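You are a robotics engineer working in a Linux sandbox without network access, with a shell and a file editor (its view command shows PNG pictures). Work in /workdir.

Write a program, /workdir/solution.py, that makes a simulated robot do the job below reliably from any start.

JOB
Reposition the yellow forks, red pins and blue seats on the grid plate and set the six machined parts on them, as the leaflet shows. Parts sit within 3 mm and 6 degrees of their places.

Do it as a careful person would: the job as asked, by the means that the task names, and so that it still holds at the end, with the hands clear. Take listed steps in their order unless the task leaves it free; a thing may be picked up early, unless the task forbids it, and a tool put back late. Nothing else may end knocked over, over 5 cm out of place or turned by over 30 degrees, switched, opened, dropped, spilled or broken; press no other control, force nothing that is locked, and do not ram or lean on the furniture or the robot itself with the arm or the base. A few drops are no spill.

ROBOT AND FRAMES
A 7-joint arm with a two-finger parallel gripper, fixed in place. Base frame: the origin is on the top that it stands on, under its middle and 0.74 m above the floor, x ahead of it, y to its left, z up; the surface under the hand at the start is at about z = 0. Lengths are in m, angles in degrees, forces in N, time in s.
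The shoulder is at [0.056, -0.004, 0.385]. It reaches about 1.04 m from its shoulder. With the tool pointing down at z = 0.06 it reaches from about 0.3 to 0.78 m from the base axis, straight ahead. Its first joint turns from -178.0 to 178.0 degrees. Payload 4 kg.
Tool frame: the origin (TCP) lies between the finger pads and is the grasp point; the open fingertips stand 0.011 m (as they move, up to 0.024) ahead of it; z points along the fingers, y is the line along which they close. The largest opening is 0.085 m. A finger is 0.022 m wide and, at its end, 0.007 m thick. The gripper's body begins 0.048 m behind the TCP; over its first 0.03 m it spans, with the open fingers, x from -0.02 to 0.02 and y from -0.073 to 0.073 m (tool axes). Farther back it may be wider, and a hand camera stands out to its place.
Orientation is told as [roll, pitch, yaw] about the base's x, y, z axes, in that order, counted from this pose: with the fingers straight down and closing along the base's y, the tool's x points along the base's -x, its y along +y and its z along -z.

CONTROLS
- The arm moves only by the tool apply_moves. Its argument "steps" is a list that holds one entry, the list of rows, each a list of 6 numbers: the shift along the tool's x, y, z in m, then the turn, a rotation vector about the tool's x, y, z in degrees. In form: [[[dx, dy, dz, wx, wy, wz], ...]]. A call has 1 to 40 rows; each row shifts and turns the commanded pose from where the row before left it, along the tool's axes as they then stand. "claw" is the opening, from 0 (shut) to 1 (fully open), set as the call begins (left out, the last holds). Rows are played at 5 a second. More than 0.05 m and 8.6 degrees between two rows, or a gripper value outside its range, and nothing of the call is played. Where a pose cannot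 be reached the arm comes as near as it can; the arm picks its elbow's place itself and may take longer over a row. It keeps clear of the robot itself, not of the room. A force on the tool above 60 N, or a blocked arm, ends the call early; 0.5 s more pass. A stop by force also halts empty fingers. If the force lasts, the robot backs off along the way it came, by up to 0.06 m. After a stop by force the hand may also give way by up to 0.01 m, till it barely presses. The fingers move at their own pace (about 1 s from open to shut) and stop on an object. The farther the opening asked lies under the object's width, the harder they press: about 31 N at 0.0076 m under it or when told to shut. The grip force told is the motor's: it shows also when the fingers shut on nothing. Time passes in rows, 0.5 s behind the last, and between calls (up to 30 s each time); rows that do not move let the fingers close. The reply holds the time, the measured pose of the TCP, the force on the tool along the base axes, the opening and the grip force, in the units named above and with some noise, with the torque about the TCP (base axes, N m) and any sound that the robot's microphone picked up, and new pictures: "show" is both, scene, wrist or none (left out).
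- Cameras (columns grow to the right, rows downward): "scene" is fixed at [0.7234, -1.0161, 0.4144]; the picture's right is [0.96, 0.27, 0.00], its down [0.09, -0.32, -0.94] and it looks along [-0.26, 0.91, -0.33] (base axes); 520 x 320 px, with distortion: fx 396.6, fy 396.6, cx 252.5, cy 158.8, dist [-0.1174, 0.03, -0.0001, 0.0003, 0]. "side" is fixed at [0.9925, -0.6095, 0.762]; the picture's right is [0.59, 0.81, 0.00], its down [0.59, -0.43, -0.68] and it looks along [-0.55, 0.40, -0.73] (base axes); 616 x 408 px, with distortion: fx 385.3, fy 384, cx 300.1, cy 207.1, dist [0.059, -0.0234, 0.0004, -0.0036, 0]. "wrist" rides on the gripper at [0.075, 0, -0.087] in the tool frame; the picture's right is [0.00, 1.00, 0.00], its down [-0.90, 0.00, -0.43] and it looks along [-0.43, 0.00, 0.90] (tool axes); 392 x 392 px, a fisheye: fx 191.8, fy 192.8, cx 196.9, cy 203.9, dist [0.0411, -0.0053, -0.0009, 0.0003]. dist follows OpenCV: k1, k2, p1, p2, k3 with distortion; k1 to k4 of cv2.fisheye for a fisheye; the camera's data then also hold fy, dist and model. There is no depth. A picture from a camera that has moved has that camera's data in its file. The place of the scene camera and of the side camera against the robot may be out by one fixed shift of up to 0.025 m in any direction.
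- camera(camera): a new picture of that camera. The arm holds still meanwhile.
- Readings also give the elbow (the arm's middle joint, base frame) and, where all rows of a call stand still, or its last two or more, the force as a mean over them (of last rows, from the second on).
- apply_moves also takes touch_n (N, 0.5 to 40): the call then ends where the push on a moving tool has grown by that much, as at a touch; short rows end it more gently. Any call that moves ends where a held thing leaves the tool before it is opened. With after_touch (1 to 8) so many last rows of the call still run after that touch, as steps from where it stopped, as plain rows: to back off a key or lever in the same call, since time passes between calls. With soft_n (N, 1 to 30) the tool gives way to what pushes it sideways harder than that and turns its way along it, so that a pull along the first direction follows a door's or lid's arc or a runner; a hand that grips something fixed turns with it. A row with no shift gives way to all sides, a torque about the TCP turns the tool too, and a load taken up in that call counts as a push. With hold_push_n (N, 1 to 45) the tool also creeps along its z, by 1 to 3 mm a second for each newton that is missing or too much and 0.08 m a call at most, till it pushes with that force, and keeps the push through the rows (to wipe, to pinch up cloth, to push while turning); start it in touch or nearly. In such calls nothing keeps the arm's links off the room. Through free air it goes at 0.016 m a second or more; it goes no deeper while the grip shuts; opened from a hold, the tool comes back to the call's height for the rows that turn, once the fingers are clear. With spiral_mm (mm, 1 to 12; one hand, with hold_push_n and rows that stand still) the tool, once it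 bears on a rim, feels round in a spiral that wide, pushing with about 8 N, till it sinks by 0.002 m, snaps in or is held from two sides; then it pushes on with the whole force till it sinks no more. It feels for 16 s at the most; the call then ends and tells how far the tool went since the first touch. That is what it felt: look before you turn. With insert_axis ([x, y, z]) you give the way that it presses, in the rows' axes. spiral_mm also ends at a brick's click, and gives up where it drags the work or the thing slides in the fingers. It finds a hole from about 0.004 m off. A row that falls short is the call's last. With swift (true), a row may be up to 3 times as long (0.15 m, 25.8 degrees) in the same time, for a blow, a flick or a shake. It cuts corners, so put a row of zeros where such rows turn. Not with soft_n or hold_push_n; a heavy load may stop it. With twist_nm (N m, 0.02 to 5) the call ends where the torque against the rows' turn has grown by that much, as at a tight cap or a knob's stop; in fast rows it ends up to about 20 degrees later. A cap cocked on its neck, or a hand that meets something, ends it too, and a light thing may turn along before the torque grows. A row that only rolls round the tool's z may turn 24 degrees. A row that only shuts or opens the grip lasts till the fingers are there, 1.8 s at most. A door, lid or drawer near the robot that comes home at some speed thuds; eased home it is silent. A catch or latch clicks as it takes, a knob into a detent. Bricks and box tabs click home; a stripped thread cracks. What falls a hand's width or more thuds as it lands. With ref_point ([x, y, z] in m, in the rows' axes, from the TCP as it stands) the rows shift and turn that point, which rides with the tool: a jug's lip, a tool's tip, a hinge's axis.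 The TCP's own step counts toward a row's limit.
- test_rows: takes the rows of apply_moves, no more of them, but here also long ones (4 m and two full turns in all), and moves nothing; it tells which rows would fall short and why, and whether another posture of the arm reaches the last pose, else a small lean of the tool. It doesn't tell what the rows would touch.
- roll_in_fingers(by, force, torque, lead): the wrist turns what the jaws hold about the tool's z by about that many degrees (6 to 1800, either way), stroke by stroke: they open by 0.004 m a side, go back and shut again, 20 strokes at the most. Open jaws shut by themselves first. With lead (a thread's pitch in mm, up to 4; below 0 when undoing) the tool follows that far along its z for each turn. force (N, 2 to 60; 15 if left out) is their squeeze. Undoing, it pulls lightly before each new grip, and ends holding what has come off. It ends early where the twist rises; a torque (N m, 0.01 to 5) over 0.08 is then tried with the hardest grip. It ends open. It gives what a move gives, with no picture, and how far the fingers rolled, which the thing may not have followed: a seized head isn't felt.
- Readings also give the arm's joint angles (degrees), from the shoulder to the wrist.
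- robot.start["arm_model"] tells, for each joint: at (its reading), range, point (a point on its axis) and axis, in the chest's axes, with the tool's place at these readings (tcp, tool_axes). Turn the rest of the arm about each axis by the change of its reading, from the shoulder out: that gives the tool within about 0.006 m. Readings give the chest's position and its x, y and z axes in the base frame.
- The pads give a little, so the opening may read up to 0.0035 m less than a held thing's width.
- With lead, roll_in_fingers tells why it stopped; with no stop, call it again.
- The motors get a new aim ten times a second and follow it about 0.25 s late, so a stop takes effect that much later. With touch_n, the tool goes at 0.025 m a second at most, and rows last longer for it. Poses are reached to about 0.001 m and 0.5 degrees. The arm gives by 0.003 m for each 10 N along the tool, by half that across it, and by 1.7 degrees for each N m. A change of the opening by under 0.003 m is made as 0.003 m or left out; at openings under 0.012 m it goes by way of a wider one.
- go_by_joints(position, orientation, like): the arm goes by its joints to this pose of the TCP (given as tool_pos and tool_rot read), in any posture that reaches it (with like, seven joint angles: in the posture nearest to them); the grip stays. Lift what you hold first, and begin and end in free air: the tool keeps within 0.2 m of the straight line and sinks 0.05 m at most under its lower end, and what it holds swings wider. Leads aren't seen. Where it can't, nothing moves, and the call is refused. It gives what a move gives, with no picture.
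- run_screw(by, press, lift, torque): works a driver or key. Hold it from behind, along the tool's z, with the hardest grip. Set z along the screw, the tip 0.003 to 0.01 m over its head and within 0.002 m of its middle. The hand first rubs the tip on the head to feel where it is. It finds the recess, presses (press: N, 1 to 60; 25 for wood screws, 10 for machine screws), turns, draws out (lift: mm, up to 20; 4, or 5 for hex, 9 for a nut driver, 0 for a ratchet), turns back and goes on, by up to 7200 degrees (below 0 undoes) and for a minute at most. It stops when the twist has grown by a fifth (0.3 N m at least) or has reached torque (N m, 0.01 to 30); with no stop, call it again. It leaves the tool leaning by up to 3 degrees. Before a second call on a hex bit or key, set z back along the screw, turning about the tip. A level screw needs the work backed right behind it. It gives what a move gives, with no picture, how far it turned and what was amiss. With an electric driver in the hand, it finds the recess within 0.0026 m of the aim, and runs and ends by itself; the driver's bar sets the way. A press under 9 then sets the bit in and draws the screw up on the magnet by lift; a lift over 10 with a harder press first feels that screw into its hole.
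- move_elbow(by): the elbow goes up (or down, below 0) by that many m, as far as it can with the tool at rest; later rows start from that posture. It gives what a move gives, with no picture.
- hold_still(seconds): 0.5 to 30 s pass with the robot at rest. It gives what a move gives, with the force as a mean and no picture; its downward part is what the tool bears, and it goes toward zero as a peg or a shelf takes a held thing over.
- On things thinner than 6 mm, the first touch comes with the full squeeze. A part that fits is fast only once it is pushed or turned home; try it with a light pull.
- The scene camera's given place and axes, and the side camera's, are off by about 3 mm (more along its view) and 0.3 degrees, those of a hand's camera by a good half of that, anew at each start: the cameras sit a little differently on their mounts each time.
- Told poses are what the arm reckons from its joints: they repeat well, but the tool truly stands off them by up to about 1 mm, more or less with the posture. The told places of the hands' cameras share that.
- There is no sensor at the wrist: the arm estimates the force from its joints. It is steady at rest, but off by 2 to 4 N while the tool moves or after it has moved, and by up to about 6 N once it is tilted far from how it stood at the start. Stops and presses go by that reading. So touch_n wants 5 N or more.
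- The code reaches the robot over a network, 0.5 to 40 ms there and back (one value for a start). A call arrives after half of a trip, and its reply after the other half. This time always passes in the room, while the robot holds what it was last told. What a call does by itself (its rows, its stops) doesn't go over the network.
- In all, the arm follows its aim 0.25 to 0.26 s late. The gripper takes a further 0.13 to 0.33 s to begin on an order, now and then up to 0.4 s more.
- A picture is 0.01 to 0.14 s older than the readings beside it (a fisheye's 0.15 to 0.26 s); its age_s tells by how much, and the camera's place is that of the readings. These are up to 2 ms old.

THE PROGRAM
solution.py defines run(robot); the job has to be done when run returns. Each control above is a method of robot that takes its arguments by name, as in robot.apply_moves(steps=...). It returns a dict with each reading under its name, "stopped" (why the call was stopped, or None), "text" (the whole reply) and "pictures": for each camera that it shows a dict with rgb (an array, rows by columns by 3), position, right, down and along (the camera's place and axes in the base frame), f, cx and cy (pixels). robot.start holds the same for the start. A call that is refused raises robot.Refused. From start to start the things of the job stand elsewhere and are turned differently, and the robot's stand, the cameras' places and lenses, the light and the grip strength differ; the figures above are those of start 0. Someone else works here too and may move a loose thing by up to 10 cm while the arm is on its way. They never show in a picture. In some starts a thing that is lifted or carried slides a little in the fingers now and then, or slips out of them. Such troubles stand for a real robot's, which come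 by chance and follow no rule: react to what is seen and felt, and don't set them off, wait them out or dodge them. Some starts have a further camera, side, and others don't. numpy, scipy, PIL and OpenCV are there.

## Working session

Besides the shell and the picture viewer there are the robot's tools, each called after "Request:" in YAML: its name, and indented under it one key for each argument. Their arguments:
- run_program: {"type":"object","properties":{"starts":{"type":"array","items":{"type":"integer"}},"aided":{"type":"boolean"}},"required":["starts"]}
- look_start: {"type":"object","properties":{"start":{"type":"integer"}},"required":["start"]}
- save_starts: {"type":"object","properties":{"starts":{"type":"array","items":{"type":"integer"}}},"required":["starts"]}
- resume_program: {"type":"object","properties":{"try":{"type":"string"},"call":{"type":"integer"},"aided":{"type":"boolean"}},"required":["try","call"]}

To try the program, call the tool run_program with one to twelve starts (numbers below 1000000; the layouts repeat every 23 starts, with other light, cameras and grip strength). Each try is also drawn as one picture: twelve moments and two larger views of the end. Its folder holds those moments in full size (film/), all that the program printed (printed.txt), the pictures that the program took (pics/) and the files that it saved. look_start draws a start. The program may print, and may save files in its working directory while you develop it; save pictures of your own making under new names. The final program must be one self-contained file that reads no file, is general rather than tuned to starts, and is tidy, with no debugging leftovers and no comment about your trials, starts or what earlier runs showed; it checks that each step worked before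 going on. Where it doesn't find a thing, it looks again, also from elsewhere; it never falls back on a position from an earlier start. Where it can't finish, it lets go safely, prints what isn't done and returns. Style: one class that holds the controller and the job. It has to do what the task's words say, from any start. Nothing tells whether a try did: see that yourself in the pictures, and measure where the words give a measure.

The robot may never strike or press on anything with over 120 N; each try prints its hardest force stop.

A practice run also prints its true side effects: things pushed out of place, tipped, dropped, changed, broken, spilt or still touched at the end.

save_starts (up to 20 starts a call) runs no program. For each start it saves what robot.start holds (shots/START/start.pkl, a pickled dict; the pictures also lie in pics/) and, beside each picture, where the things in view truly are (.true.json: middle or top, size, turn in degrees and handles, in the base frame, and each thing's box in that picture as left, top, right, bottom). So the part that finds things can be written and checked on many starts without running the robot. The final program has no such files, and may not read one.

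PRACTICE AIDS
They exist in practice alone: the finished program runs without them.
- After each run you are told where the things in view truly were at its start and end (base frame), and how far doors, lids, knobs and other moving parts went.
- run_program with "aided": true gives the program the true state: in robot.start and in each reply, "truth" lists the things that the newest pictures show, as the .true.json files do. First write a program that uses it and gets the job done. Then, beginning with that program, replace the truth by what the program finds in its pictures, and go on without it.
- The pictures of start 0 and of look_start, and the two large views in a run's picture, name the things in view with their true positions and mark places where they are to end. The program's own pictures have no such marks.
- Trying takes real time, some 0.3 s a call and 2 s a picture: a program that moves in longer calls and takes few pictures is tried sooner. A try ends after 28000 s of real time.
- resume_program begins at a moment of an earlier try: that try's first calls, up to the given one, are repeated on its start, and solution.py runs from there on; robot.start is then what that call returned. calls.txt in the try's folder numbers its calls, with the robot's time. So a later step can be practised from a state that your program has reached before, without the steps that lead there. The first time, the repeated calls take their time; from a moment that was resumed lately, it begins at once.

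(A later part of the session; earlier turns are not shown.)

```bash
cd /workdir && cat src/h_plan.py
```

```text
# ---------------------------------------------------------------- choosing grips
# Faces to grip (mm): closing direction, width, middle, half the contact's size
# along one direction in the pads' plane and across it, and a cost.

FACES = {"fork": [(s * X, 68, (0, 15.2, 47), Z, 21, 6.5, 0) for s in (1, -1)]
         + [(s * Y, 13.7, (0, 15.2, 44), Z, 8, 30, 0) for s in (1, -1)]
         + [(s * Y, 13.7, (x, 15.2, 56), Z, 16, 10, 1) for s in (1, -1) for x in (-22, 22)]
         + [(s * X, 80, (0, 4.2, 17.6), Y, 17, 4.5, 3) for s in (1, -1)],
         "pin": [(Y, 23.7, (0, 0, 20.6), Z, 7.4, 0, 0)] + [(s * Z, 46.5, (0, 0, 23.5), X, 2, 2, 3) for s in (1, -1)],
         "seat": [(Y, 37.8, (0, 0, 24), Z, 11, 0, 0)],
         "shaft": [(Y, 27.7, (0, 0, 0), X, 34, 0, 0), (Z, 24, (0, 0, 0), X, 34, 6.5, 0),
                   (Y, 27.7, (22, 0, 0), X, 12, 0, 1), (Z, 24, (22, 0, 0), X, 12, 6.5, 1)],
         "pillow block": [(Y, 32, (0, 0, 26), Z, 17, 18, 0), (X, 36, (0, 0, 24), Z, 10, 15, 0)],
         "tie bar": [(Y, 21.8, (0, 0, 7.5), X, 34, 7, 0), (Z, 15, (0, 0, 7.5), X, 34, 10, 0),
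                     (Y, 21.8, (32, 0, 7.5), X, 20, 7, 1), (Z, 15, (32, 0, 7.5), X, 20, 10, 1)],
         **dict.fromkeys(ROUND[2:], [(Y, 34, (0, 0, 34.1), Z, 4.4, 0, 0), (Y, 28, (0, 0, 15), Z, 14, 0, 2)]
                         + [(s * Z, 38.6, (0, 0, 19.3), X, 9, 9, 2) for s in (1, -1)])}
BACK_OFF, DRAG, REGRIP_COST = 55 * MM, 36 * MM, 3.0
ROOM_TO_OPEN, LEAST_ROOM = 10 * MM, 4.5 * MM


def make_grips(kind, shape):
    """All sound grips on the thing: the tool's pose in its frame, the width and a cost.

    Grips that differ only by a shift of the pads are one family.
    """
    holds, widths, costs, families = [], [], [], []
    for number, (closing, width, middle, along, long, wide, extra) in enumerate(FACES[kind]):
        width, middle, step = width * MM, np.array(middle) * MM, 4 if extra else 2 if kind in ROUND else 3
        patch = level_grid(np.linspace(-long, long, 21), np.linspace(-wide, wide, 5), 0).reshape(-1, 3) * MM
        patch = middle + patch @ [along, np.cross(closing, along), closing]
        R = turn(closing, np.arange(0, 360, 7.5)) @ np.stack([np.cross(closing, along), closing, along], 1)
        tip, side = tip_reach(width), 12 if wide or long > 10 else 8
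        offsets = level_grid(np.arange(-side, side + 1, step), np.arange(-6, 22, step), 0)[..., [0, 2, 1]] * MM - tip * Z
        hold = pose(R[:, None, None], middle + np.einsum("aij,dxj->adxi", R, offsets))
        at = carry(inverse(hold), patch)
        share = soft(np.minimum(11 * MM - abs(at[..., 0]), 18 * MM - abs(at[..., 2] - tip + 18 * MM)), 0.5 * MM, MM) + 1e-9
        centre = np.average(at, -2, np.broadcast_to(share[..., None], at.shape))
        firm = np.average(np.linalg.norm(at - centre[..., None, :], axis=-1), -1, share) * (share.sum(-1) > 4)
        firm = np.minimum(firm / min(firm.max(), 5.5 * MM), 1)
        margin = np.minimum(14 * MM - abs(centre[..., 0]), tip - centre[..., 2])
        lever = np.linalg.norm((carry(inverse(hold), shape.inner.mean(0)) - centre)[..., ::2], axis=-1)
        cost = 3 * (1 - firm) + 1.5 * np.clip(1 - margin / (12 * MM), 0, 1) + lever / 0.05 + extra
        sound = (firm > 0.45) & (margin > 3 * MM)
        sound[sound] = touch(shape, hold[sound], swept_hand(min(width + ROOM_TO_OPEN, MAX_OPENING))) < -2 * MM
        cost[~sound] = np.inf
        sound[:, 1:] &= cost[:, 1:] < np.minimum.accumulate(cost, 1)[:, :-1] - 0.02
        holds.append(hold[sound]), costs.append(cost[sound]), widths.append(np.full(sound.sum(), width))
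        families.append(np.nonzero(sound)[0] + number * len(R))
    hold, width, cost, family = map(np.concatenate, (holds, widths, costs, families))
    _, family = np.unique(family, return_inverse=True)
    heads = [np.argmin(np.where(family == f, cost, np.inf)) for f in range(family.max() + 1)]
    return Record(hold=hold, width=width, cost=cost, family=family, heads=hold[heads])


def swept_hand(width):
    """Points on the inner side of the open hand, at its place and on the way there."""
    points = hand_points(width, range(8))
    points = points[(abs(points[:, 1]) < width / 2 + 8 * MM) & (points[:, 2] > -55 * MM)]
    return np.concatenate([points, points[points[:, 2] > 0] - 0.03 * Z])


def touch(shape, tools, points):
    """How deep the hand's points reach into the thing, for tool poses in its frame."""
    return depth_in(shape, carry(tools, points)).max(1, initial=-1)


def symmetries(kind, step=15):
    """The turns that leave the thing looking the same."""
    if kind in ROUND:
        return pose(turn(Z, np.arange(0, 360, step)))
    if kind == "fork":
        return np.eye(4)[None]
    rolls = pose(turn(X, np.arange(0, 360, 60) if kind == "shaft" else np.zeros(1)))
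    if kind == "tie bar":
        rolls = np.array([np.eye(4), pose(turn(X, 180), 15 * MM * Z)])
    return np.concatenate([rolls, pose(turn(Z, 180)) @ rolls])


def make_station(thing, T, room, bans, hand=None):
    """A pose of the thing, with a first estimate of what each grip costs there.

    Where the thing is picked up (hand is then the hand's present pose, and
    grips like it are preferred) the fingers may come in barely open, or askew
    if it lies loose, since they turn it as they close.  Grips like a ban are barred.
    """
    grips, same = thing.shape.grips, symmetries(thing.kind)
    if thing.kind in ROUND and abs(T[2, 2]) < 0.5:
        same = pose(turn(Z, np.degrees(np.arctan2(T[2, 1], T[2, 0])))) @ same
    styles = [(0, ROOM_TO_OPEN, 0)] + [(0, LEAST_ROOM, 2.5)] * (hand is not None)
    under = room.floor[map_cells(carry(T, thing.shape.inner))]
    if hand is not None and under.max() == 0 and thing.kind not in ROUND:
        styles += [(skew, ROOM_TO_OPEN + abs(skew) * 0.8 * MM, abs(skew) / 8) for skew in (-12, 12, -24, 24)]
    middle = pose(p=carry(T, thing.shape.middle))
    poses = np.concatenate([middle @ pose(turn(Z, skew)) @ inverse(middle) @ T @ same for skew, _, _ in styles])
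    askew, slack, extra = np.repeat(styles, len(same), 0).T
    tools = (poses @ grips.heads[:, None]).reshape(-1, 4, 4)
    lean = angle_between(tools[:, :3, 2], -Z)
    cost = (lean / 50) ** 2 + 2 * tools[:, 2, 1] ** 2 + np.tile(extra, len(grips.heads))
    cost += np.where(lean < 80, postures(tools @ pose(p=15 * MM * Z))[1].min(1), np.inf) * 0.5
    if hand is not None:
        cost += 0.7 * np.minimum(twist(tools, hand) / 15, 1)
    for ban in bans:
        cost[(np.linalg.norm(tools[:, :3, 3] - ban[:3, 3], axis=1) < 0.04) & (twist(tools, ban) < 12)] = np.inf
    cost = cost.reshape(-1, len(poses))[grips.family]
    up = np.einsum("ek,gkj->jge", poses[:, 2], grips.hold)
    tips = up[3] + up[2] * tip_reach(grips.width)[:, None] - 11 * MM * abs(up[0]) - grips.width[:, None] / 2 * abs(up[1])
    cost[tips < under.min() + FLOOR_GAP] = np.inf
    return Record(T=T, place=None, poses=poses, askew=askew, slack=slack, room=room, cost=cost, best=cost.min(1),
                  checked=~np.isfinite(cost))


def in_the_hand(T):
    """The station of a thing that is held already."""
    return Record(poses=T[None], slack=np.zeros(1), cost=np.zeros((1, 1)), best=np.zeros(1), checked=np.ones((1, 1), bool))


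def check_grips(thing, station, g, e):
    """Adds to the costs of some grips what it takes to get the hand there and away."""
    grips, room = thing.shape.grips, station.room
    for width, slack in set(zip(grips.width[g], station.slack[e])):
        some = (grips.width[g] == width) & (station.slack[e] == slack)
        tools, opening = station.poses[e[some]] @ grips.hold[g[some]], min(width + slack, MAX_OPENING)
        q = postures(tools)[0]
        strain = np.max([postures(end)[1] for end in (tools, tools @ pose(p=-BACK_OFF * Z), shifted(tools, 0.05 * Z))], 0)
        strain = np.where(arm_clear(room, q), strain, np.inf).min(1)
        cost = np.where(np.isfinite(strain), 0.0, np.inf)
        hand = np.r_[hand_points(opening), hand_points(width, (0, 4))]
        for points in (hand[::7], hand, hand - 0.4 * BACK_OFF * Z, hand - BACK_OFF * Z):
            free = np.isfinite(cost)
            cost[free] = np.maximum(cost[free], crowding(room, carry(tools[free], points)))
        if slack > ROOM_TO_OPEN:
            free = np.nonzero(np.isfinite(cost))[0]
            turned = carry(station.poses[e[some][free]], thing.shape.skin)
            cost[free[(touch(thing.shape, inverse(station.T) @ tools[free], swept_hand(opening)) > -2 * MM)
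                      | (room.tops[map_cells(turned)] > turned[..., 2] + 3 * MM).any(1)]] = np.inf
        station.cost[g[some], e[some]] += cost + 0.5 * strain
    station.checked[g, e] = True
    tried = np.zeros((len(grips.heads), len(station.poses)))
    np.add.at(tried, (grips.family[g], e), np.where(np.isfinite(station.cost[g, e]), 0.01, 0.05))
    station.cost += tried[grips.family] * ~station.checked
    station.best = station.cost.min(1)


def cheapest_way(thing, start, stops, ends, patience=150):
    """The best series of moves from the start, by at most two stops, to one of the ends.

    Gives its cost and its first move, or (inf, None).
    """
    grips = thing.shape.grips
    stations = [start, *stops, *ends]
    first_end = 1 + len(stops)

    def leg_costs(k):
        usable = np.nonzero(np.isfinite(stations[k].best))[0]
        return np.min(np.array([s.best[usable] for s in stations]) + (stations[k].best + grips.cost)[usable], 1, initial=np.inf)

    legs = np.array([leg_costs(k) for k in range(len(stations))])
    for _ in range(patience):
        ways = [((0, k), legs[0, k]) for k in range(first_end, len(stations))]
        if stops:
            last = legs[:first_end, first_end:].argmin(1) + first_end
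            rest = legs[np.arange(first_end), last][1:] + REGRIP_COST
            k = np.argmin(legs[0, 1:first_end] + rest)
            ways.append(((0, k + 1, last[k + 1]), legs[0, k + 1] + rest[k]))
            both = legs[0, 1:first_end, None] + REGRIP_COST + legs[1:first_end, 1:first_end] + rest
            j, k = np.unravel_index(np.argmin(both), both.shape)
            ways.append(((0, j + 1, k + 1, last[k + 1]), both[j, k]))
        way, total = min(ways, key=lambda w: w[1], default=(None, np.inf))
        if not np.isfinite(total):
            break
        plan, changed = [], set()
        for a, b in zip(way, way[1:]):
            both = stations[a].best + stations[b].best + grips.cost
            g = np.argmin(both)
            plan.append((stations[a], g, stations[b]))
            for k in (a, b):
                s = stations[k]
                if not s.checked[g, np.argmin(s.cost[g])]:
                    usable = np.nonzero(np.isfinite(both))[0]
                    usable = usable[np.isfinite(s.best[usable])]
                    whole = np.where(s.checked[usable], np.inf, s.cost[usable] + (both[usable] - s.best[usable])[:, None])
                    top = np.argsort(whole, axis=None)[:min(120, np.isfinite(whole).sum())]
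                    check_grips(thing, s, usable[top // whole.shape[1]], top % whole.shape[1])
                    changed.add(k)
        if not changed:
            a, g, b = plan[0]
            i, j = np.argmin(a.cost[g]), np.argmin(b.cost[g])
            return total, Record(pick=a.poses[i] @ grips.hold[g], hold=grips.hold[g], width=grips.width[g],
                                 opening=min(grips.width[g] + a.slack[i], MAX_OPENING), goal=b.poses[j], place=b.place,
                                 legs=plan)
        for k in changed:
            legs[k] = legs[:, k] = leg_costs(k)
    return np.inf, None


# ---------------------------------------------------------------- the leaflet's steps
# Each place: what goes there, between which holes, its heading on the plate,
# the height of its origin over the plate and how far it slides home (mm).

STEPS = [[("fork", "A3 A4", -90, -13, 13), ("fork", "C3 C4", 90, -13, 13)],
         [("pin", hole, 0, -13, 13) for hole in ("A1", "B1", "C1", "D2")],
         [("seat", hole, 0, -12.7, 13) for hole in ("E4", "F3", "G4")],
         [("pillow block", "A1 B1", 0, 16, 19)], [("tie bar", "C1 D2", 45, 16, 19)],
         [("shaft", "A3 C4", 0, 45.8, 24)],
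         [("brass bush", "E4", 0, 12.7, 11)], [("steel bush", "F3", 0, 12.7, 11)], [("nylon bush", "G4", 0, 12.7, 11)]]


def make_place(kind, holes, yaw, height, depth):
    middle = np.mean([HOLES[HOLE_NAMES.index(name)] for name in holes.split()], 0)
    return Record(kind=kind, holes=holes.split(), on_plate=pose(turn(Z, yaw), middle + height * MM * Z), depth=depth * MM)


def hole_places(kind):
    """Every place in the plate's holes that a fork, a pin or a seat could take."""
    if kind != "fork":
        return [make_place(kind, name, 0, -13, 13) for name in HOLE_NAMES] * (kind in PEGGED)
    return [make_place(kind, f"{a} {b}", heading(q - p) + flip, -13, 13)
            for (a, p), (b, q) in itertools.combinations(zip(HOLE_NAMES, HOLES), 2)
            if np.linalg.norm(q - p) < 1.01 * PITCH for flip in (0, 180)]


def clearance(room, plate, level=0.0):
    """For each cell of the map, how far off the bench's edges, the stand and all above the level are."""
    grid = map_grid(0.07)
    local = carry(inverse(plate), grid)[..., :2]
    free = (room.tops <= level) & np.all((local > BENCH[0] + 0.03) & (local < BENCH[1]), -1) & (stand_distance(grid) > 0.03)
    return cv2.distanceTransform(free.astype(np.uint8), cv2.DIST_L2, 5) * CELL


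def free_spots(room, plate, count, keep_off=()):
    """Roomy places on the bench that the hand reaches well, away from some points."""
    grid, gap = map_grid()[::4, ::4], clearance(room, plate)[::4, ::4]
    merit = np.minimum(gap, 0.13) - 0.35 * abs(np.linalg.norm(grid, axis=-1) - 0.5) - (gap < 0.075)
    for point in keep_off:
        merit -= 0.2 * (np.linalg.norm(grid - point, axis=-1) < 0.16)
    spots = []
    while len(spots) < count and merit.max() > -0.5:
        spots.append(grid[np.unravel_index(np.argmax(merit), merit.shape)])
        merit -= np.linalg.norm(grid - spots[-1], axis=-1) < 0.14
    return spots


def plan_drag(thing, room, plate):
    """The tool's pose with the shut fingertips on the thing's back, and a shift that gains the thing room."""
    solid, skin = carry(thing.T, thing.shape.solid), carry(thing.T, thing.shape.skin)
    back = solid[solid[:, 2] > solid[:, 2].max() - 1.5 * MM].mean(0)
    gap = np.minimum(clearance(room, plate, skin[:, 2].min() + 5 * MM), 0.04)
    shifts = turn(Z, np.arange(0, 360, 15)) @ X * DRAG
    gaps = gap[map_cells(skin + np.multiply.outer([0.2, 0.5, 1], shifts)[:, :, None])]
    gains = (gaps.mean(2) + gaps.min(2)).sum(0) - 0.01 * np.linalg.norm(back + shifts, axis=1)
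    hand = hand_points(0.0)
    for by in shifts[np.argsort(-gains)[:6]]:
        R = np.tile(SLANTS, (3, 1, 1))
        aside = np.repeat([-0.15, 0, 0.15], len(SLANTS))
        tools = pose(R, back - R[:, :, 2] * tip_reach(0) + aside[:, None] * by)
        tools[:, 2, 3] += back[2] - MM - carry(tools, hand)[..., 2].min(1)
        cost = angle_between(R[:, :, 2], -Z) / 15 + 3 * aside - 0.5 * abs(R[:, :, 0] @ unit(by))
        for shift in (0.03 * Z, 0 * by, by / 2, by):
            q, strain = postures(shifted(tools, shift))
            cost += (np.where(arm_clear(room, q), strain, np.inf).min(1) + crowding(room, carry(shifted(tools, shift), hand))) / 3
        if np.isfinite(cost).any():
            return tools[np.argmin(cost)], by
    return None, None
```

```bash
cd /workdir && cat src/k_ctl.py
```

```text
# ---------------------------------------------------------------- the robot

class Trouble(Exception):
    """A step that did not come off."""


class FixtureSetter:
    """The controller and the job."""

    def __init__(self, robot):
        self.robot = robot
        self.reading = robot.start
        self.shapes = make_shapes()
        self.mount = np.eye(4)
        self.white = np.ones(3)
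        self.plate = None
        self.floor = np.zeros(MAP_SIZE, np.float32)
        self.walls = np.zeros(MAP_SIZE, np.float32)
        self.leaflet = None
        self.things = []
        self.lost = []
        self.held = None
        self.grasp = None
        self.picked = None
        self.camera = carry(inverse(self.tool), robot.start["pictures"]["wrist"]["position"])
        self.bans = []
        self.last = None
        self.studied = np.zeros(3)
        self.steps = [[make_place(*row) for row in step] for step in STEPS]
        self.places = sum(self.steps, [])

    # -- moving

    @property
    def tool(self):
        R = Rotation.from_euler("xyz", self.reading["tool_rot"], degrees=True).as_matrix() @ DOWN
        return pose(R, self.reading["tool_pos"])

    @property
    def opening(self):
        return self.reading["gripper_width"]

    @property
    def joints(self):
        return np.array(self.reading["joint angles"], float)

    def note(self, reading):
        """Keeps a reading, and notices when the held thing slips."""
        before, self.reading = self.opening, reading
        if self.held is not None and (before - self.opening > 4 * MM or "left the tool" in str(reading["stopped"])):
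            raise Trouble(f"the {self.held.kind} slipped")

    def glide(self, goals, step=0.04, rest=0, **options):
        """Moves straight through the poses.  Tells whether it got to the end unstopped."""
        rows, T = [], self.tool
        for goal in goals:
            shift, spin = goal[:3, 3] - T[:3, 3], rotation_vector(T[:3, :3].T @ goal[:3, :3])
            count = int(max(np.linalg.norm(shift) / step, np.degrees(np.linalg.norm(spin)) / 8)) + 1
            for k in range(count):
                R = T[:3, :3] @ Rotation.from_rotvec(spin * k / count).as_matrix()
                rows.append(np.r_[R.T @ shift / count, np.degrees(spin) / count].tolist())
            T = goal
        rows += [[0.0] * 6] * rest
        for k in range(0, len(rows), 40):
            self.note(self.robot.apply_moves(steps=[rows[k:k + 40]], **options))
            if self.reading["stopped"]:
                return False
        return True

    def open_to(self, width):
        self.glide([], rest=1, claw=float(np.clip(width / MAX_OPENING, 0, 1)))

    def room(self, without=(), extra=()):
        solids = [carry(t.T, t.shape.solid) for t in self.things if t is not self.held
                  and not any(t is other for other in without)]
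        return make_room(self.floor, self.walls, solids + list(extra))

    def load_points(self):
        """Points on the hand and on what it holds, in the tool frame."""
        points = hand_points(self.opening)[::2]
        return points if self.held is None else np.r_[points, carry(self.grasp, self.held.shape.skin)]

    def posture(self):
        """The present posture, as it would be with the elbow straight up."""
        both = postures(self.tool)[0][0]
        return both[np.argmin(abs(both - self.joints).sum(1))]

    def go_by_joints(self, q):
        T = forward(q)[0]
        angles = Rotation.from_matrix(T[:3, :3] @ DOWN).as_euler("xyz", degrees=True)
        self.note(self.robot.go_by_joints(position=T[:3, 3].tolist(), orientation=angles.tolist(), like=q.tolist()))
        if self.reading["stopped"]:
            self.glide([shifted(self.tool, 0.05 * Z)], step=0.02)
            raise Trouble("the arm was stopped on its way")

    def swing(self, qa, qb, splits=3):
        """Goes by the joints from one posture to another, in parts that keep near a straight line."""
        path = forward(np.linspace(qa, qb, 21))[0][:, :3, 3]
        direct = np.linalg.norm(path - np.linspace(path[0], path[-1], 21), axis=1).max() < 0.15
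        if not splits or direct and path[:, 2].min() > min(path[0, 2], path[-1, 2]) - 0.035:
            try:
                return self.go_by_joints(qb)
            except self.robot.Refused:
                if not splits:
                    raise Trouble("the arm refused a move") from None
        self.swing(qa, (qa + qb) / 2, splits - 1)
        self.swing((qa + qb) / 2, qb, splits - 1)

    def travel(self, goal, **options):
        """Rises, goes over to above the goal and comes down to it."""
        room, points, now = self.room(), self.load_points(), self.posture()
        starts = [(cost, q) for cost, q, _ in ways_off(self.tool, room, points) if abs(q - now).max() < 100]
        ends = [(cost, q) for cost, q, sure in ways_off(goal, room, points) if sure]
        stops = find_route(room, points, starts, ends)
        if stops is None:
            raise Trouble("no clear way for the arm")
        path = np.concatenate([np.linspace(a, b, 60) for a, b in zip(stops, stops[1:])])
        poses = forward(path)[0]
        tame = np.all(np.isfinite(postures(poses)[1]).any(1)) and abs(path[:, 5]).min() > 14
        if tame and abs(now - self.joints).max() < 20:
            gone = np.cumsum(np.maximum(np.linalg.norm(np.diff(poses[:, :3, 3], axis=0), axis=1) / 0.038,
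                                        abs(np.diff(path, axis=0)).sum(1) / 22))
            marks = np.searchsorted(gone, np.linspace(0, gone[-1], int(gone[-1] / 2) + 2)[1:-1])
            self.glide([poses[0], *poses[marks + 1], poses[-1], goal], rest=1, **options)
        else:
            # A move by the joints starts from wherever the arm has put its elbow, so it is planned after rising.
            for rise in (0.004, 0.04, 0.09, 0.15):
                self.glide([shifted(poses[0], rise * Z)], **options)
                stops = find_route(room, points, [(0, self.joints)], ends)
                if stops is not None:
                    break
            else:
                raise Trouble("no clear way for the arm")
            for a, b in zip(stops, stops[1:]):
                self.swing(a, b)
            self.glide([goal], rest=1)
        if not self.is_at(goal, 8 * MM, 3):
            raise Trouble("the arm did not get where it should")

    def is_at(self, goal, distance, degrees):
        return np.linalg.norm((goal - self.tool)[:3, 3]) < distance and twist(goal, self.tool) < degrees

    # -- looking

    def picture(self):
        shot = self.robot.camera(camera="wrist")["pictures"]["wrist"]
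        view = make_view(shot, self.mount, self.tool, self.opening)
        classify(view, self.white)
        if self.leaflet is not None:
            weigh(view, self.plate, self.leaflet)
        return view

    def squared(self, view):
        """The view, moved so that the plate's holes in it lie where they belong."""
        view.T = self.plate @ inverse(plate_as_seen(view, self.plate)) @ view.T
        return view

    def look_at(self, target, distance, side=None, unlike=()):
        """Takes a picture of a point, from as straight above as is handy.

        side is the heading that the camera should have; unlike are views that
        this one should differ from.
        """
        eyes = target - SLANTS[:, :, 2] * distance
        R = SLANTS @ turn(Y, 8)
        goals = pose(R, eyes - R @ self.camera)
        q, strain = postures(goals)
        room = self.room()
        cost = strain + abs(q - self.posture()).max(2) / 90 + np.where(arm_clear(room, q), 0, np.inf)
        cost = cost.min(1) + (angle_between(SLANTS[:, :, 2], -Z) / 25) ** 2
        if side is not None:
            cost += (wrap(heading(R[:, :, 0]) - side) / 50) ** 2
        for view in unlike:
            cost += 6 * np.clip(1 - angle_between(view.T[:3, 3] - target, eyes - target) / 30, 0, 1)
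        sight = np.linspace(eyes, target + 0.05 * Z, 30, axis=1)
        cost += 5 * ((room.tops[map_cells(sight)] > sight[..., 2]) | (stand_distance(sight) <= 0)).any(1)
        points = self.load_points()
        usable = [k for k in np.argsort(cost)[:150] if np.isfinite(cost[k])]
        at = carry(goals[usable], points)
        clear = (room.transit[map_cells(at)] < at[..., 2]).all(1) & (stand_distance(at).min(1, initial=1) > 0.02)
        for k in np.array(usable, int)[clear][:3]:
            try:
                self.travel(goals[k])
                return self.picture()
            except Trouble:
                continue
        return None

    def find_the_plate(self):
        """Finds the plate and, from it, where the bench ends."""
        pictures = self.robot.start["pictures"]
        plates = (find_plate(make_view(pictures[name])) for name in ("wrist", "side", "scene") if name in pictures)
        self.plate = next((T for T in plates if T is not None), None)
        self.walls[:] = 0.23
        for way, side in itertools.product((0, 25, -25), (90, 0)):
            if self.plate is None:
                view = self.look_at(turn(Z, way) @ [0.5, 0, 0], 0.48, side)
                self.plate = view and find_plate(view)
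        if self.plate is None:
            raise Trouble("the plate was not found")
        self.set_plate(self.plate)
        local = carry(inverse(self.plate), map_grid().reshape(-1, 3)).reshape(*MAP_SIZE, 3)
        behind = local[..., 1] - PLATE_HALF[1]
        self.walls = np.select([behind > 0.27, behind > 0.05], [1.0, np.minimum(0.09 + 2 * (behind - 0.05), 0.28)],
                               0.09).astype(np.float32)

    def set_plate(self, plate):
        self.plate = plate
        local = (map_grid() - plate[:3, 3]) @ plate[:3, :3]
        self.floor = (np.all(abs(local[..., :2]) < PLATE_HALF, -1) * PLATE_TOP).astype(np.float32)

    def survey(self):
        """Pictures the whole bench from above."""
        spots = [(0, 0.03, 0), (0.33, 0.08, -90), (0.33, -0.2, -90), (0, -0.22, -90), (-0.33, -0.2, 90),
                 (-0.33, 0.08, 90), (0, 0.05, 180)]
        views = []
        for x, y, side in spots:
            target = carry(self.plate, [x, y, -PLATE_TOP])
            while stand_distance(target + 0.08 * Z) < 0.06:
                target[:2] += unit(target[:2] - PLATFORM.mean(0)[:2]) * 0.01
            views.append(self.look_at(target, 0.33, heading(self.plate[:3, 0]) + side))
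        return [view for view in views if view is not None]

    def take_stock(self):
        """Measures the plate, the camera, the leaflet and every thing on the bench."""
        self.find_the_plate()
        views = self.survey()
        plate = next((T for T in map(find_plate, views) if T is not None), self.plate)
        plate, self.mount = calibrate(views, plate)
        self.set_plate(plate)
        self.white = white_balance(views, plate)
        for view in views:
            view.T = view.told @ self.mount
            classify(view, self.white)
        self.leaflet = find_leaflet(views, plate)
        if self.leaflet is None:
            raise Trouble("the leaflet was not found")
        self.walls = wall_heights(map_grid(), plate, self.leaflet)
        for view in views:
            weigh(view, plate, self.leaflet)
        self.discover(views, plate[:3, 3], 0.62)

    def missing(self):
        return [kind for kind, count in COUNTS.items() for _ in range(count - sum(t.kind == kind for t in self.things))]

    def recall(self, hopes, views, least):
        """Adds to the known things those missing ones that the views show where they are hoped to be."""
        for thing in hopes:
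            near = self.clear_views(thing, views) if thing.kind in self.missing() else []
            if len(near) > 1:
                fit = max((self.refit(thing, [view]) for view in near), key=lambda fit: fit.quality)
                if fit.quality > least + 0.2 * (not self.is_placed(fit)) and self.has_room(fit):
                    self.things.append(fit)

    def discover(self, views, middle, reach):
        """Adds to the known things those missing ones that the views show near a point."""
        self.recall(self.lost[::-1], views, 0.42)
        borne = [hole for p in self.places if p.kind not in PEGGED and self.filled(p) for hole in p.holes]
        for place in self.places:
            if place.kind in self.missing() and set(place.holes) & set(borne) and not self.filled(place):
                self.things.append(self.as_placed(place))
        self.things += recognise(self.shapes, self.missing(), self.things, views, self.plate, self.leaflet, middle, reach)

    def has_room(self, fit, instead=None):
        """Whether a thing can be where a fit puts it, for all the other things."""
        return not any(overlap(fit.shape, fit.T, t) for t in self.things
                       if t is not instead and (t.kind == fit.kind or not self.is_placed(t)))

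    def clear_views(self, thing, views):
        """Those of the views that show the thing from near by, with little in front of it."""
        points, others, clear = carry(thing.T, thing.shape.inner), self.neighbours(thing), []
        points = points[points[:, 2] >= np.percentile(points[:, 2], 35)]
        for view in best_views(views, points.mean(0)):
            eye = view.T[:3, 3]
            covered = np.any([~in_sight(view, points)] + [hidden(*other, points, eye) for other in others], 0)
            if np.linalg.norm(eye - points.mean(0)) < 0.36 and covered.mean() < 0.25 \
                    and visible_edges(thing.shape, thing.T, view, others)[2].sum() > 20:
                clear.append(view)
        return clear

    def review(self, views):
        """Forgets the things that the views show to be gone from where they were, and lists them."""
        seen = [(thing, self.clear_views(thing, views)) for thing in self.things if thing is not self.held]
        gone = [thing for thing, near in seen if near and self.refit(thing, near, 4).quality < 0.2]
        for thing in gone:
            self.forget(thing)
        return gone

    def forget(self, thing):
        self.things = [t for t in self.things if t is not thing]
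        self.lost.append(thing)

    def search(self, spot, views=()):
        """Looks for missing things round a spot from several sides, then over the whole bench."""
        views = list(views)
        self.walls, walls = np.maximum(self.walls, 0.08), self.walls
        try:
            for distance in (0.24, 0.24, 0.32, 0.32):
                view = self.look_at(spot * [1, 1, 0] + PLATE_TOP * Z, distance, unlike=views)
                views += [] if view is None else [self.squared(view)]
                if len(views) > 1:
                    self.review(views)
                    self.discover(views, spot, distance * 0.8)
                if not self.missing():
                    return
            overview = self.survey()
            self.review(overview)
            self.discover(overview, self.plate[:3, 3], 0.62)
            self.recall([self.as_placed(place) for place in self.places], views + overview, 0.3)
        finally:
            self.walls = walls

    def as_placed(self, place):
        return make_thing(place.kind, self.shapes[place.kind], self.plate @ place.on_plate)

    def neighbours(self, thing):
        return [(t.shape, t.T) for t in self.things if t is not thing and t is not self.held
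                and np.linalg.norm((t.T - thing.T)[:3, 3]) < 0.12]

    def refit(self, thing, views, reach=6, anew=False):
        """The thing as the views show it near where it was, or right on its place if that suits them as well.

        With anew, all the other ways in which it could lie there are tried too.
        """
        kind, shape, others = thing.kind, thing.shape, self.neighbours(thing)
        best = fitted_either_way(kind, shape, thing.T, views, reach, others, thing.lead)
        if anew:
            rivals = candidates(kind, shape, views, carry(thing.T, shape.middle) * [1, 1, 0], self.plate, others)
            best = max([best] + [fit for fit in rivals if fit.merit > best.merit + 0.08 and self.has_room(fit, thing)],
                       key=lambda fit: fit.merit)
        for place in self.places:
            if self.sits(thing, place, 3) or self.sits(best, place, 3):
                goals = self.plate @ place.on_plate @ symmetries(kind)
                goal = goals[np.argmin(twist(goals, thing.T))]
                loose = (1, 1, 0.02, 15 if kind == "shaft" else 0.02, 0.02, 1)
                T, quality = fit_pose(shape, goal, views, loose, self.plate[:3, :3], 4, others=others)
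                seated = make_thing(kind, shape, T, quality)
                if quality > best.quality - 0.15 and self.sits(seated, place, 1.5):
                    seated.T = T if kind == "shaft" else goal
                    return seated
        return best

    def confirm(self, thing, view):
        """Measures the thing anew in a close view.  If it isn't there, it is searched for."""
        fit = self.refit(thing, [view], anew=not self.is_placed(thing))
        moved = np.linalg.norm(carry(fit.T, thing.shape.skin) - carry(thing.T, thing.shape.skin), axis=1).mean()
        if fit.quality > (0.33 if moved < 3.5 * MM or self.is_placed(fit) else 0.48):
            thing.T, thing.lead = fit.T, fit.lead
            return True
        self.forget(thing)
        self.search(carry(thing.T, thing.shape.middle), [view])
        return False
```

```bash
cd /workdir && cat src/l_job.py
```

```text
    # -- planning

    def sits(self, thing, place, slack=1.0):
        """Whether the thing is on the place."""
        if thing.kind != place.kind:
            return False
        goals = self.plate @ place.on_plate @ symmetries(thing.kind)
        off = carry(goals, thing.shape.middle) - carry(thing.T, thing.shape.middle)
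        if thing.kind in (*ROUND, "shaft"):
            axis = 0 if thing.kind == "shaft" else 2
            turned = angle_between(goals[:, :3, axis], thing.T[:3, axis])
        else:
            turned = twist(goals, thing.T)
        return bool(np.any((np.linalg.norm(off, axis=1) < 2.4 * MM * slack) & (turned < 4.5 * slack)))

    def is_placed(self, thing):
        return any(self.sits(thing, place) for place in self.places)

    def filled(self, place):
        return any(self.sits(thing, place) for thing in self.things)

    def stations(self, thing, places, room, without=()):
        """The stations at those of the places that no stray thing covers."""
        strays = [carry(t.T, t.shape.skin) for t in self.things
                  if not any(t is other for other in (thing, *without)) and not self.is_placed(t)]
        strays = np.concatenate(strays or [np.full((1, 3), 9.0)]) @ [1, 1j, 0]
        stations = []
        for place in places:
            T = place.T if place.on_plate is None else self.plate @ place.on_plate
            near = strays[abs(strays - T[:2, 3] @ [1, 1j]) < 0.1]
            if abs(near[:, None] - carry(T, thing.shape.skin) @ [1, 1j, 0]).min(initial=1) > 4 * MM:
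                stations.append(make_station(thing, T, room, self.bans))
                stations[-1].place = place
        return stations

    def stopovers(self, thing, room, keep_off=()):
        """Free holes and places on the bench where the thing can be left for a while."""
        holes = []
        for place in hole_places(thing.kind):
            at = carry(self.plate @ place.on_plate, thing.shape.skin)
            if room.transit[map_cells(at)].max() < PLATE_TOP + MARGINS[3] + MM:
                holes.append((abs(np.linalg.norm(at.mean(0)[:2]) - 0.48), place, at.mean(0)))
        holes = [place for _, place, at in sorted(holes, key=lambda h: h[0])
                 if all(np.linalg.norm(at - point) > 0.11 for point in keep_off)]
        ways = [way for lie, way in zip(LYING[thing.kind], thing.shape.ways) if lie in STABLE[thing.kind]]
        bench = [Record(on_plate=None, T=shifted(T, spot), depth=0) for spot in free_spots(room, self.plate, 3, keep_off)
                 for way in ways for T in way.T[::3]]
        return holes[:30 if thing.kind == "fork" else 6] + bench

    def plan(self, thing, places, regrip=2 * REGRIP_COST, without=()):
        """The cost and the first move of the best way for a thing to one of the places.

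        Stopovers are considered if the direct way costs more than regrip.
        """
        room = self.room([thing, *without])
        start = make_station(thing, thing.T, room, self.bans, self.tool)
        ends = self.stations(thing, places, room, without)
        way = cheapest_way(thing, start, [], ends)
        if way[0] > regrip and ends and np.isfinite(start.best).any():
            stops = self.stations(thing, self.stopovers(thing, room), room, without)
            way = min(way, cheapest_way(thing, start, stops, ends), key=lambda w: w[0])
        return way

    def plan_with_grasp(self, move):
        """A move that suits the way in which the held thing now sits, or None."""
        hold = inverse(self.grasp)[None]
        grips = Record(hold=hold, heads=hold, width=np.array([move.width]), cost=np.zeros(1), family=np.zeros(1, int))
        thing = Record(kind=self.held.kind, shape=Record(**{**vars(self.held.shape), "grips": grips}))
        room = self.room()
        for places in ([move.place], self.stopovers(thing, room)):
            ends = self.stations(thing, places, room, [self.held])
            cost, new = cheapest_way(thing, in_the_hand(self.tool @ self.grasp), [], ends)
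            if new is not None:
                return new
        return None

    def blockers(self, thing, places):
        """Stray things without which there would be a way for the thing."""
        points = [carry(thing.T, thing.shape.middle)] + [(self.plate @ place.on_plate)[:3, 3] for place in places]
        gaps = [(min(np.linalg.norm(carry(t.T, t.shape.skin) - point, axis=1).min() for point in points), t)
                for t in self.things if t is not thing and not self.is_placed(t)]
        near = [t for gap, t in sorted(gaps, key=lambda g: g[0]) if gap < 0.17]
        if not near or self.plan(thing, places, without=near)[1] is None:
            return []
        for other in near[::-1]:
            fewer = [t for t in near if t is not other]
            if self.plan(thing, places, without=fewer)[1] is not None:
                near = fewer
        return near

    # -- handling

    def pick(self, thing, move):
        """Grips the thing from the pose over it and lifts it clear."""
        near = move.pick @ pose(p=-14 * MM * Z)
        self.glide([move.pick @ pose(p=-BACK_OFF * Z), near], step=0.012, claw=move.opening / MAX_OPENING)
        self.glide([move.pick], step=0.005, touch_n=10)
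        tool = self.tool
        if self.is_at(move.pick, 3.5 * MM, 3):
            self.open_to(0)
        if not -4.5 * MM < self.opening - move.width < 3 * MM:
            self.bans.append(move.pick)
            self.withdraw(move.opening)
            raise Trouble(f"the grip on the {thing.kind} failed")
        off = carry(inverse(move.pick), tool[:3, 3]) * [1, 0, 1]
        self.held, self.grasp, self.picked = thing, inverse(move.hold @ pose(p=off)), tool
        self.glide([shifted(self.tool, 18 * MM * Z)], step=0.01)
        rise = np.concatenate([carry(shifted(self.tool, h * Z), self.load_points()) for h in (0.02, 0.04, 0.06, 0.09)])
        if stand_distance(rise).min() < 6 * MM:
            self.glide([self.tool @ pose(p=-BACK_OFF * Z)], step=0.015)

    def withdraw(self, opening):
        """Opens the fingers and draws them back."""
        if self.held is not None:
            self.held.T, self.held = self.tool @ self.grasp, None
        self.open_to(opening)
        self.glide([self.tool @ pose(p=-BACK_OFF * Z)], step=0.02, rest=1)

    def measure_grasp(self, view):
        """Sees how the thing sits in the fingers: as it was gripped, unless the picture says otherwise."""
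        shape, T, axes = self.held.shape, self.tool @ self.grasp, self.tool[:3, :3]
        still, quality = fit_pose(shape, T, [view], (1.5, 1.5, 0.6, 0.7, 0.7, 1), axes @ self.picked[:3, :3].T, 4)
        pivot = self.tool @ pose(p=10 * MM * Z)
        starts = [shifted(pivot @ pose(turn(Y, angle)) @ inverse(pivot) @ T, -drop * Z)
                  for angle in (0, -12, 12, -25, 25) for drop in (0, 5 * MM, 10 * MM)]
        slid, rival = max((fit_pose(shape, start, [view], (4, 0.7, 4, 2, 8, 2), axes, 6) for start in starts),
                          key=lambda fit: fit[1])
        if max(quality, rival) > 0.3:
            self.grasp = inverse(self.tool) @ (slid if rival > quality + 0.12 else still)
        return quality, rival

    def aim(self, move, plate):
        """The tool's pose that sets the held thing on its place."""
        goal = move.goal if move.place.on_plate is None else plate @ inverse(self.plate) @ move.goal
        if self.held.kind in (*ROUND, "shaft"):
            axis, play = (X, 0.1) if self.held.kind == "shaft" else (Z, 20)
            spins = pose(turn(axis, np.arange(-play, play, 0.25)))
            goal = goal @ spins[np.argmin(twist(goal @ spins, self.tool @ self.grasp))]
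        return goal @ inverse(self.grasp)

    def push_home(self, home, depth):
        """Slides the held thing down onto its place.  Tells whether it got there."""
        press = MM if self.held.kind == "shaft" else 3.5 * MM
        self.glide([shifted(home, (depth + 3 * MM) * Z)], step=0.01)
        self.glide([shifted(home, (depth - 2 * MM) * Z), shifted(home, -press * Z)], step=0.003, touch_n=15)
        if depth and self.tool[2, 3] - home[2, 3] > 3 * MM:
            self.note(self.robot.apply_moves(steps=[[[0.0] * 6] * 5], hold_push_n=10, spiral_mm=4,
                                             insert_axis=(-self.tool[2, :3]).tolist()))
        return self.tool[2, 3] - home[2, 3] < (3 * MM if depth else 8 * MM)

    def put(self, move):
        """Carries the held thing to its place, sets it there and lets go."""
        planned, home = self.grasp, move.goal @ inverse(self.grasp)
        for _ in range(7):
            over = (move.place.depth + 12 * MM) * Z
            if self.is_at(shifted(home, over), 0.035, 25):
                self.glide([shifted(self.tool, max(0, home[2, 3] + over[2] - self.tool[2, 3]) * Z), shifted(home, over)],
                           step=0.01, rest=1)
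            else:
                self.travel(shifted(home, over))
            view = self.picture()
            self.measure_grasp(view)
            middle = self.held.shape.middle
            if np.linalg.norm(carry(planned, middle) - carry(self.grasp, middle)) > 4 * MM or twist(planned, self.grasp) > 8:
                planned, move = self.grasp, self.plan_with_grasp(move)
                if move is None:
                    break
                home = move.goal @ inverse(self.grasp)
                continue
            home = self.aim(move, plate_as_seen(view, self.plate))
            if self.is_at(shifted(home, over), 5 * MM, 5) and self.push_home(home, move.place.depth):
                self.glide([shifted(self.tool, MM * Z)])
                return self.withdraw(move.width + ROOM_TO_OPEN)
        raise Trouble(f"the {self.held.kind} did not go onto its place")

    def set_down(self):
        """Lowers the held thing onto a free spot of the bench; it may hang lower in the fingers than it was gripped."""
        self.grasp = inverse(self.tool) @ shifted(self.tool @ self.grasp, -0.02 * Z)
        for spot in free_spots(self.room(), self.plate, 3):
            for R in (self.tool[:3, :3], turn(Z, heading(spot) - heading(self.tool[:3, 3])) @ self.tool[:3, :3],
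                      turn(Z, heading(spot) + 90) @ DOWN):
                at = self.load_points() @ R.T
                goal = pose(R, spot - at[np.argmin(at[:, 2])])
                if np.isfinite(postures(goal)[1]).any():
                    self.travel(shifted(goal, 0.015 * Z))
                    self.glide([shifted(goal, -0.035 * Z)], step=0.004, touch_n=8)
                    self.grasp = inverse(self.tool) @ shifted(self.tool @ self.grasp, (goal - self.tool)[2, 3] * Z)
                    return self.withdraw(self.opening + 2 * ROOM_TO_OPEN)
        raise Trouble("no free spot was found on the bench")

    def recover(self):
        """After a mishap: empties the hand, and finds what it held."""
        thing, self.reading = self.held, self.robot.hold_still(seconds=1.0)
        if self.opening > 2.5 * MM:
            self.glide([shifted(self.tool, 0.03 * Z)], step=0.015)
            self.set_down()
            self.confirm(thing, self.picture())
        else:
            self.held, spot = None, self.tool[:3, 3]
            self.forget(thing)
            self.glide([shifted(self.tool, max(0.03, 0.13 - spot[2]) * Z)], step=0.02)
            self.open_to(MAX_OPENING)
            self.search(spot)

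    def drag(self, thing):
        """Draws a thing that can't be gripped toward more room, with the fingertips on its back."""
        tool, by = plan_drag(thing, self.room([thing]), self.plate)
        if tool is None:
            raise Trouble(f"no grip was found for the {thing.kind}")
        self.open_to(0)
        self.travel(shifted(tool, 0.015 * Z))
        self.glide([shifted(tool, -4 * MM * Z)], step=0.003, touch_n=6)
        self.glide([shifted(self.tool, by)], step=0.004, hold_push_n=6, insert_axis=(-self.tool[2, :3]).tolist())
        self.glide([shifted(self.tool, 0.05 * Z)], step=0.02)
        self.open_to(MAX_OPENING)

    # -- the job

    def bring(self, thing, places):
        """Makes the first move of the thing's way to one of the places.  Tells whether there is a way."""
        seen = False
        if thing.lead < 0.3 and (view := self.look_at(carry(thing.T, thing.shape.middle), 0.17)):
            if not self.confirm(thing, view):
                return True
        for _ in range(5):
            move = self.plan(thing, places, REGRIP_COST * (2 if thing is not self.last else 5))[1]
            if move is None:
                return False
            hover = move.pick @ pose(p=-BACK_OFF * Z)
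            if seen and self.is_at(hover, 15 * MM, 16):
                self.pick(thing, move)
                self.bans.append(move.goal @ move.hold)
                self.put(move)
                self.bans, self.last = [], thing
                self.confirm(thing, self.squared(self.picture()))
                break
            try:
                self.travel(hover, claw=move.opening / MAX_OPENING)
            except Trouble:
                self.bans.append(move.pick)
                raise
            view = self.picture()
            seen = self.confirm(thing, view)
            if not seen:
                break
            for other in self.review([view]):
                self.search(carry(other.T, other.shape.middle), [view])
                return True
        return True

    def make_way(self, thing, places):
        """Where no grip suits: looks more closely; after that, moves what is in the way or drags the thing free."""
        middle = carry(thing.T, thing.shape.middle)
        if np.linalg.norm(self.studied - middle) < 8 * MM:
            busy = [middle] + [(self.plate @ place.on_plate)[:3, 3] for place in self.places]
            blockers = self.blockers(thing, places)
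            if any(self.bring(other, self.stopovers(other, self.room([other]), busy)) for other in blockers):
                return
            thing = (blockers + [thing])[0]
            self.drag(thing)
        self.studied, self.bans = middle, []
        self.forget(thing)
        self.search(carry(thing.T, thing.shape.middle))

    def advance(self, places):
        """Does the next thing toward filling the places."""
        spare = [t for t in self.things if t.kind == places[0].kind and not self.is_placed(t)]
        if not spare:
            return self.search(self.plate[:3, 3])
        costs = np.array([self.plan(thing, places, np.inf)[0] for thing in spare])
        # Awkward things go first, while the plate is still empty round their places.
        order = np.argsort(np.where(costs < 2 * REGRIP_COST, -costs, -np.inf))
        order = sorted(order, key=lambda k: spare[k] is not self.last)
        if not any(self.bring(spare[k], places) for k in order):
            self.make_way(spare[order[0]], places)

    def open_places(self):
        """The unfilled places of the first step that isn't done."""
        unfilled = ([p for p in step if not self.filled(p)] for step in self.steps)
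        return next((places for places in unfilled if places), [])

    def fill_places(self):
        tries = {}
        while places := self.open_places():
            name = places[0].kind, len(places)
            tries[name] = tries.get(name, 0) + 1
            if tries[name] > 12:
                raise Trouble(f"the {places[0].kind} would not go on")
            try:
                self.recover() if self.held else self.advance(places)
            except (Trouble, self.robot.Refused) as trouble:
                print(f"Trying again: {trouble}.")

    def inspect(self):
        """Looks once more at the machined parts; each can only lie right if what bears it does."""
        views = [self.look_at(carry(self.plate, [x, y, 0.02]), 0.22) for x, y in ((-0.09, -0.01), (0.12, 0.05))]
        views = [self.squared(view) for view in views if view is not None]
        for thing in [t for t in self.things if t.kind not in PEGGED]:
            middle = carry(thing.T, thing.shape.middle)
            near = self.clear_views(thing, views)
            if not near or not self.is_placed(fit := self.refit(thing, near[:1])) or fit.quality < 0.45:
                view = self.look_at(middle, 0.17, unlike=near)
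                if view is not None:
                    self.confirm(thing, self.squared(view))

    def leave(self):
        """Lets go of whatever is in the hand and lifts the hand clear."""
        for _ in range(3):
            try:
                if self.held:
                    self.recover()
                return self.glide([shifted(self.tool, max(0, 0.2 - self.tool[2, 3]) * Z)], claw=1.0)
            except (Trouble, self.robot.Refused) as trouble:
                print(f"While letting go: {trouble}.")

    def do_job(self):
        try:
            self.take_stock()
            for _ in range(3):
                self.fill_places()
                self.inspect()
                if not self.open_places():
                    break
        except (Trouble, self.robot.Refused) as trouble:
            print(f"Stopping: {trouble}.")
        self.leave()
        undone = [p for p in self.places if not self.filled(p)]
        print("Not done: " + ", ".join(f"{p.kind} at {'-'.join(p.holes)}" for p in undone) if undone else "All is in place.")
```

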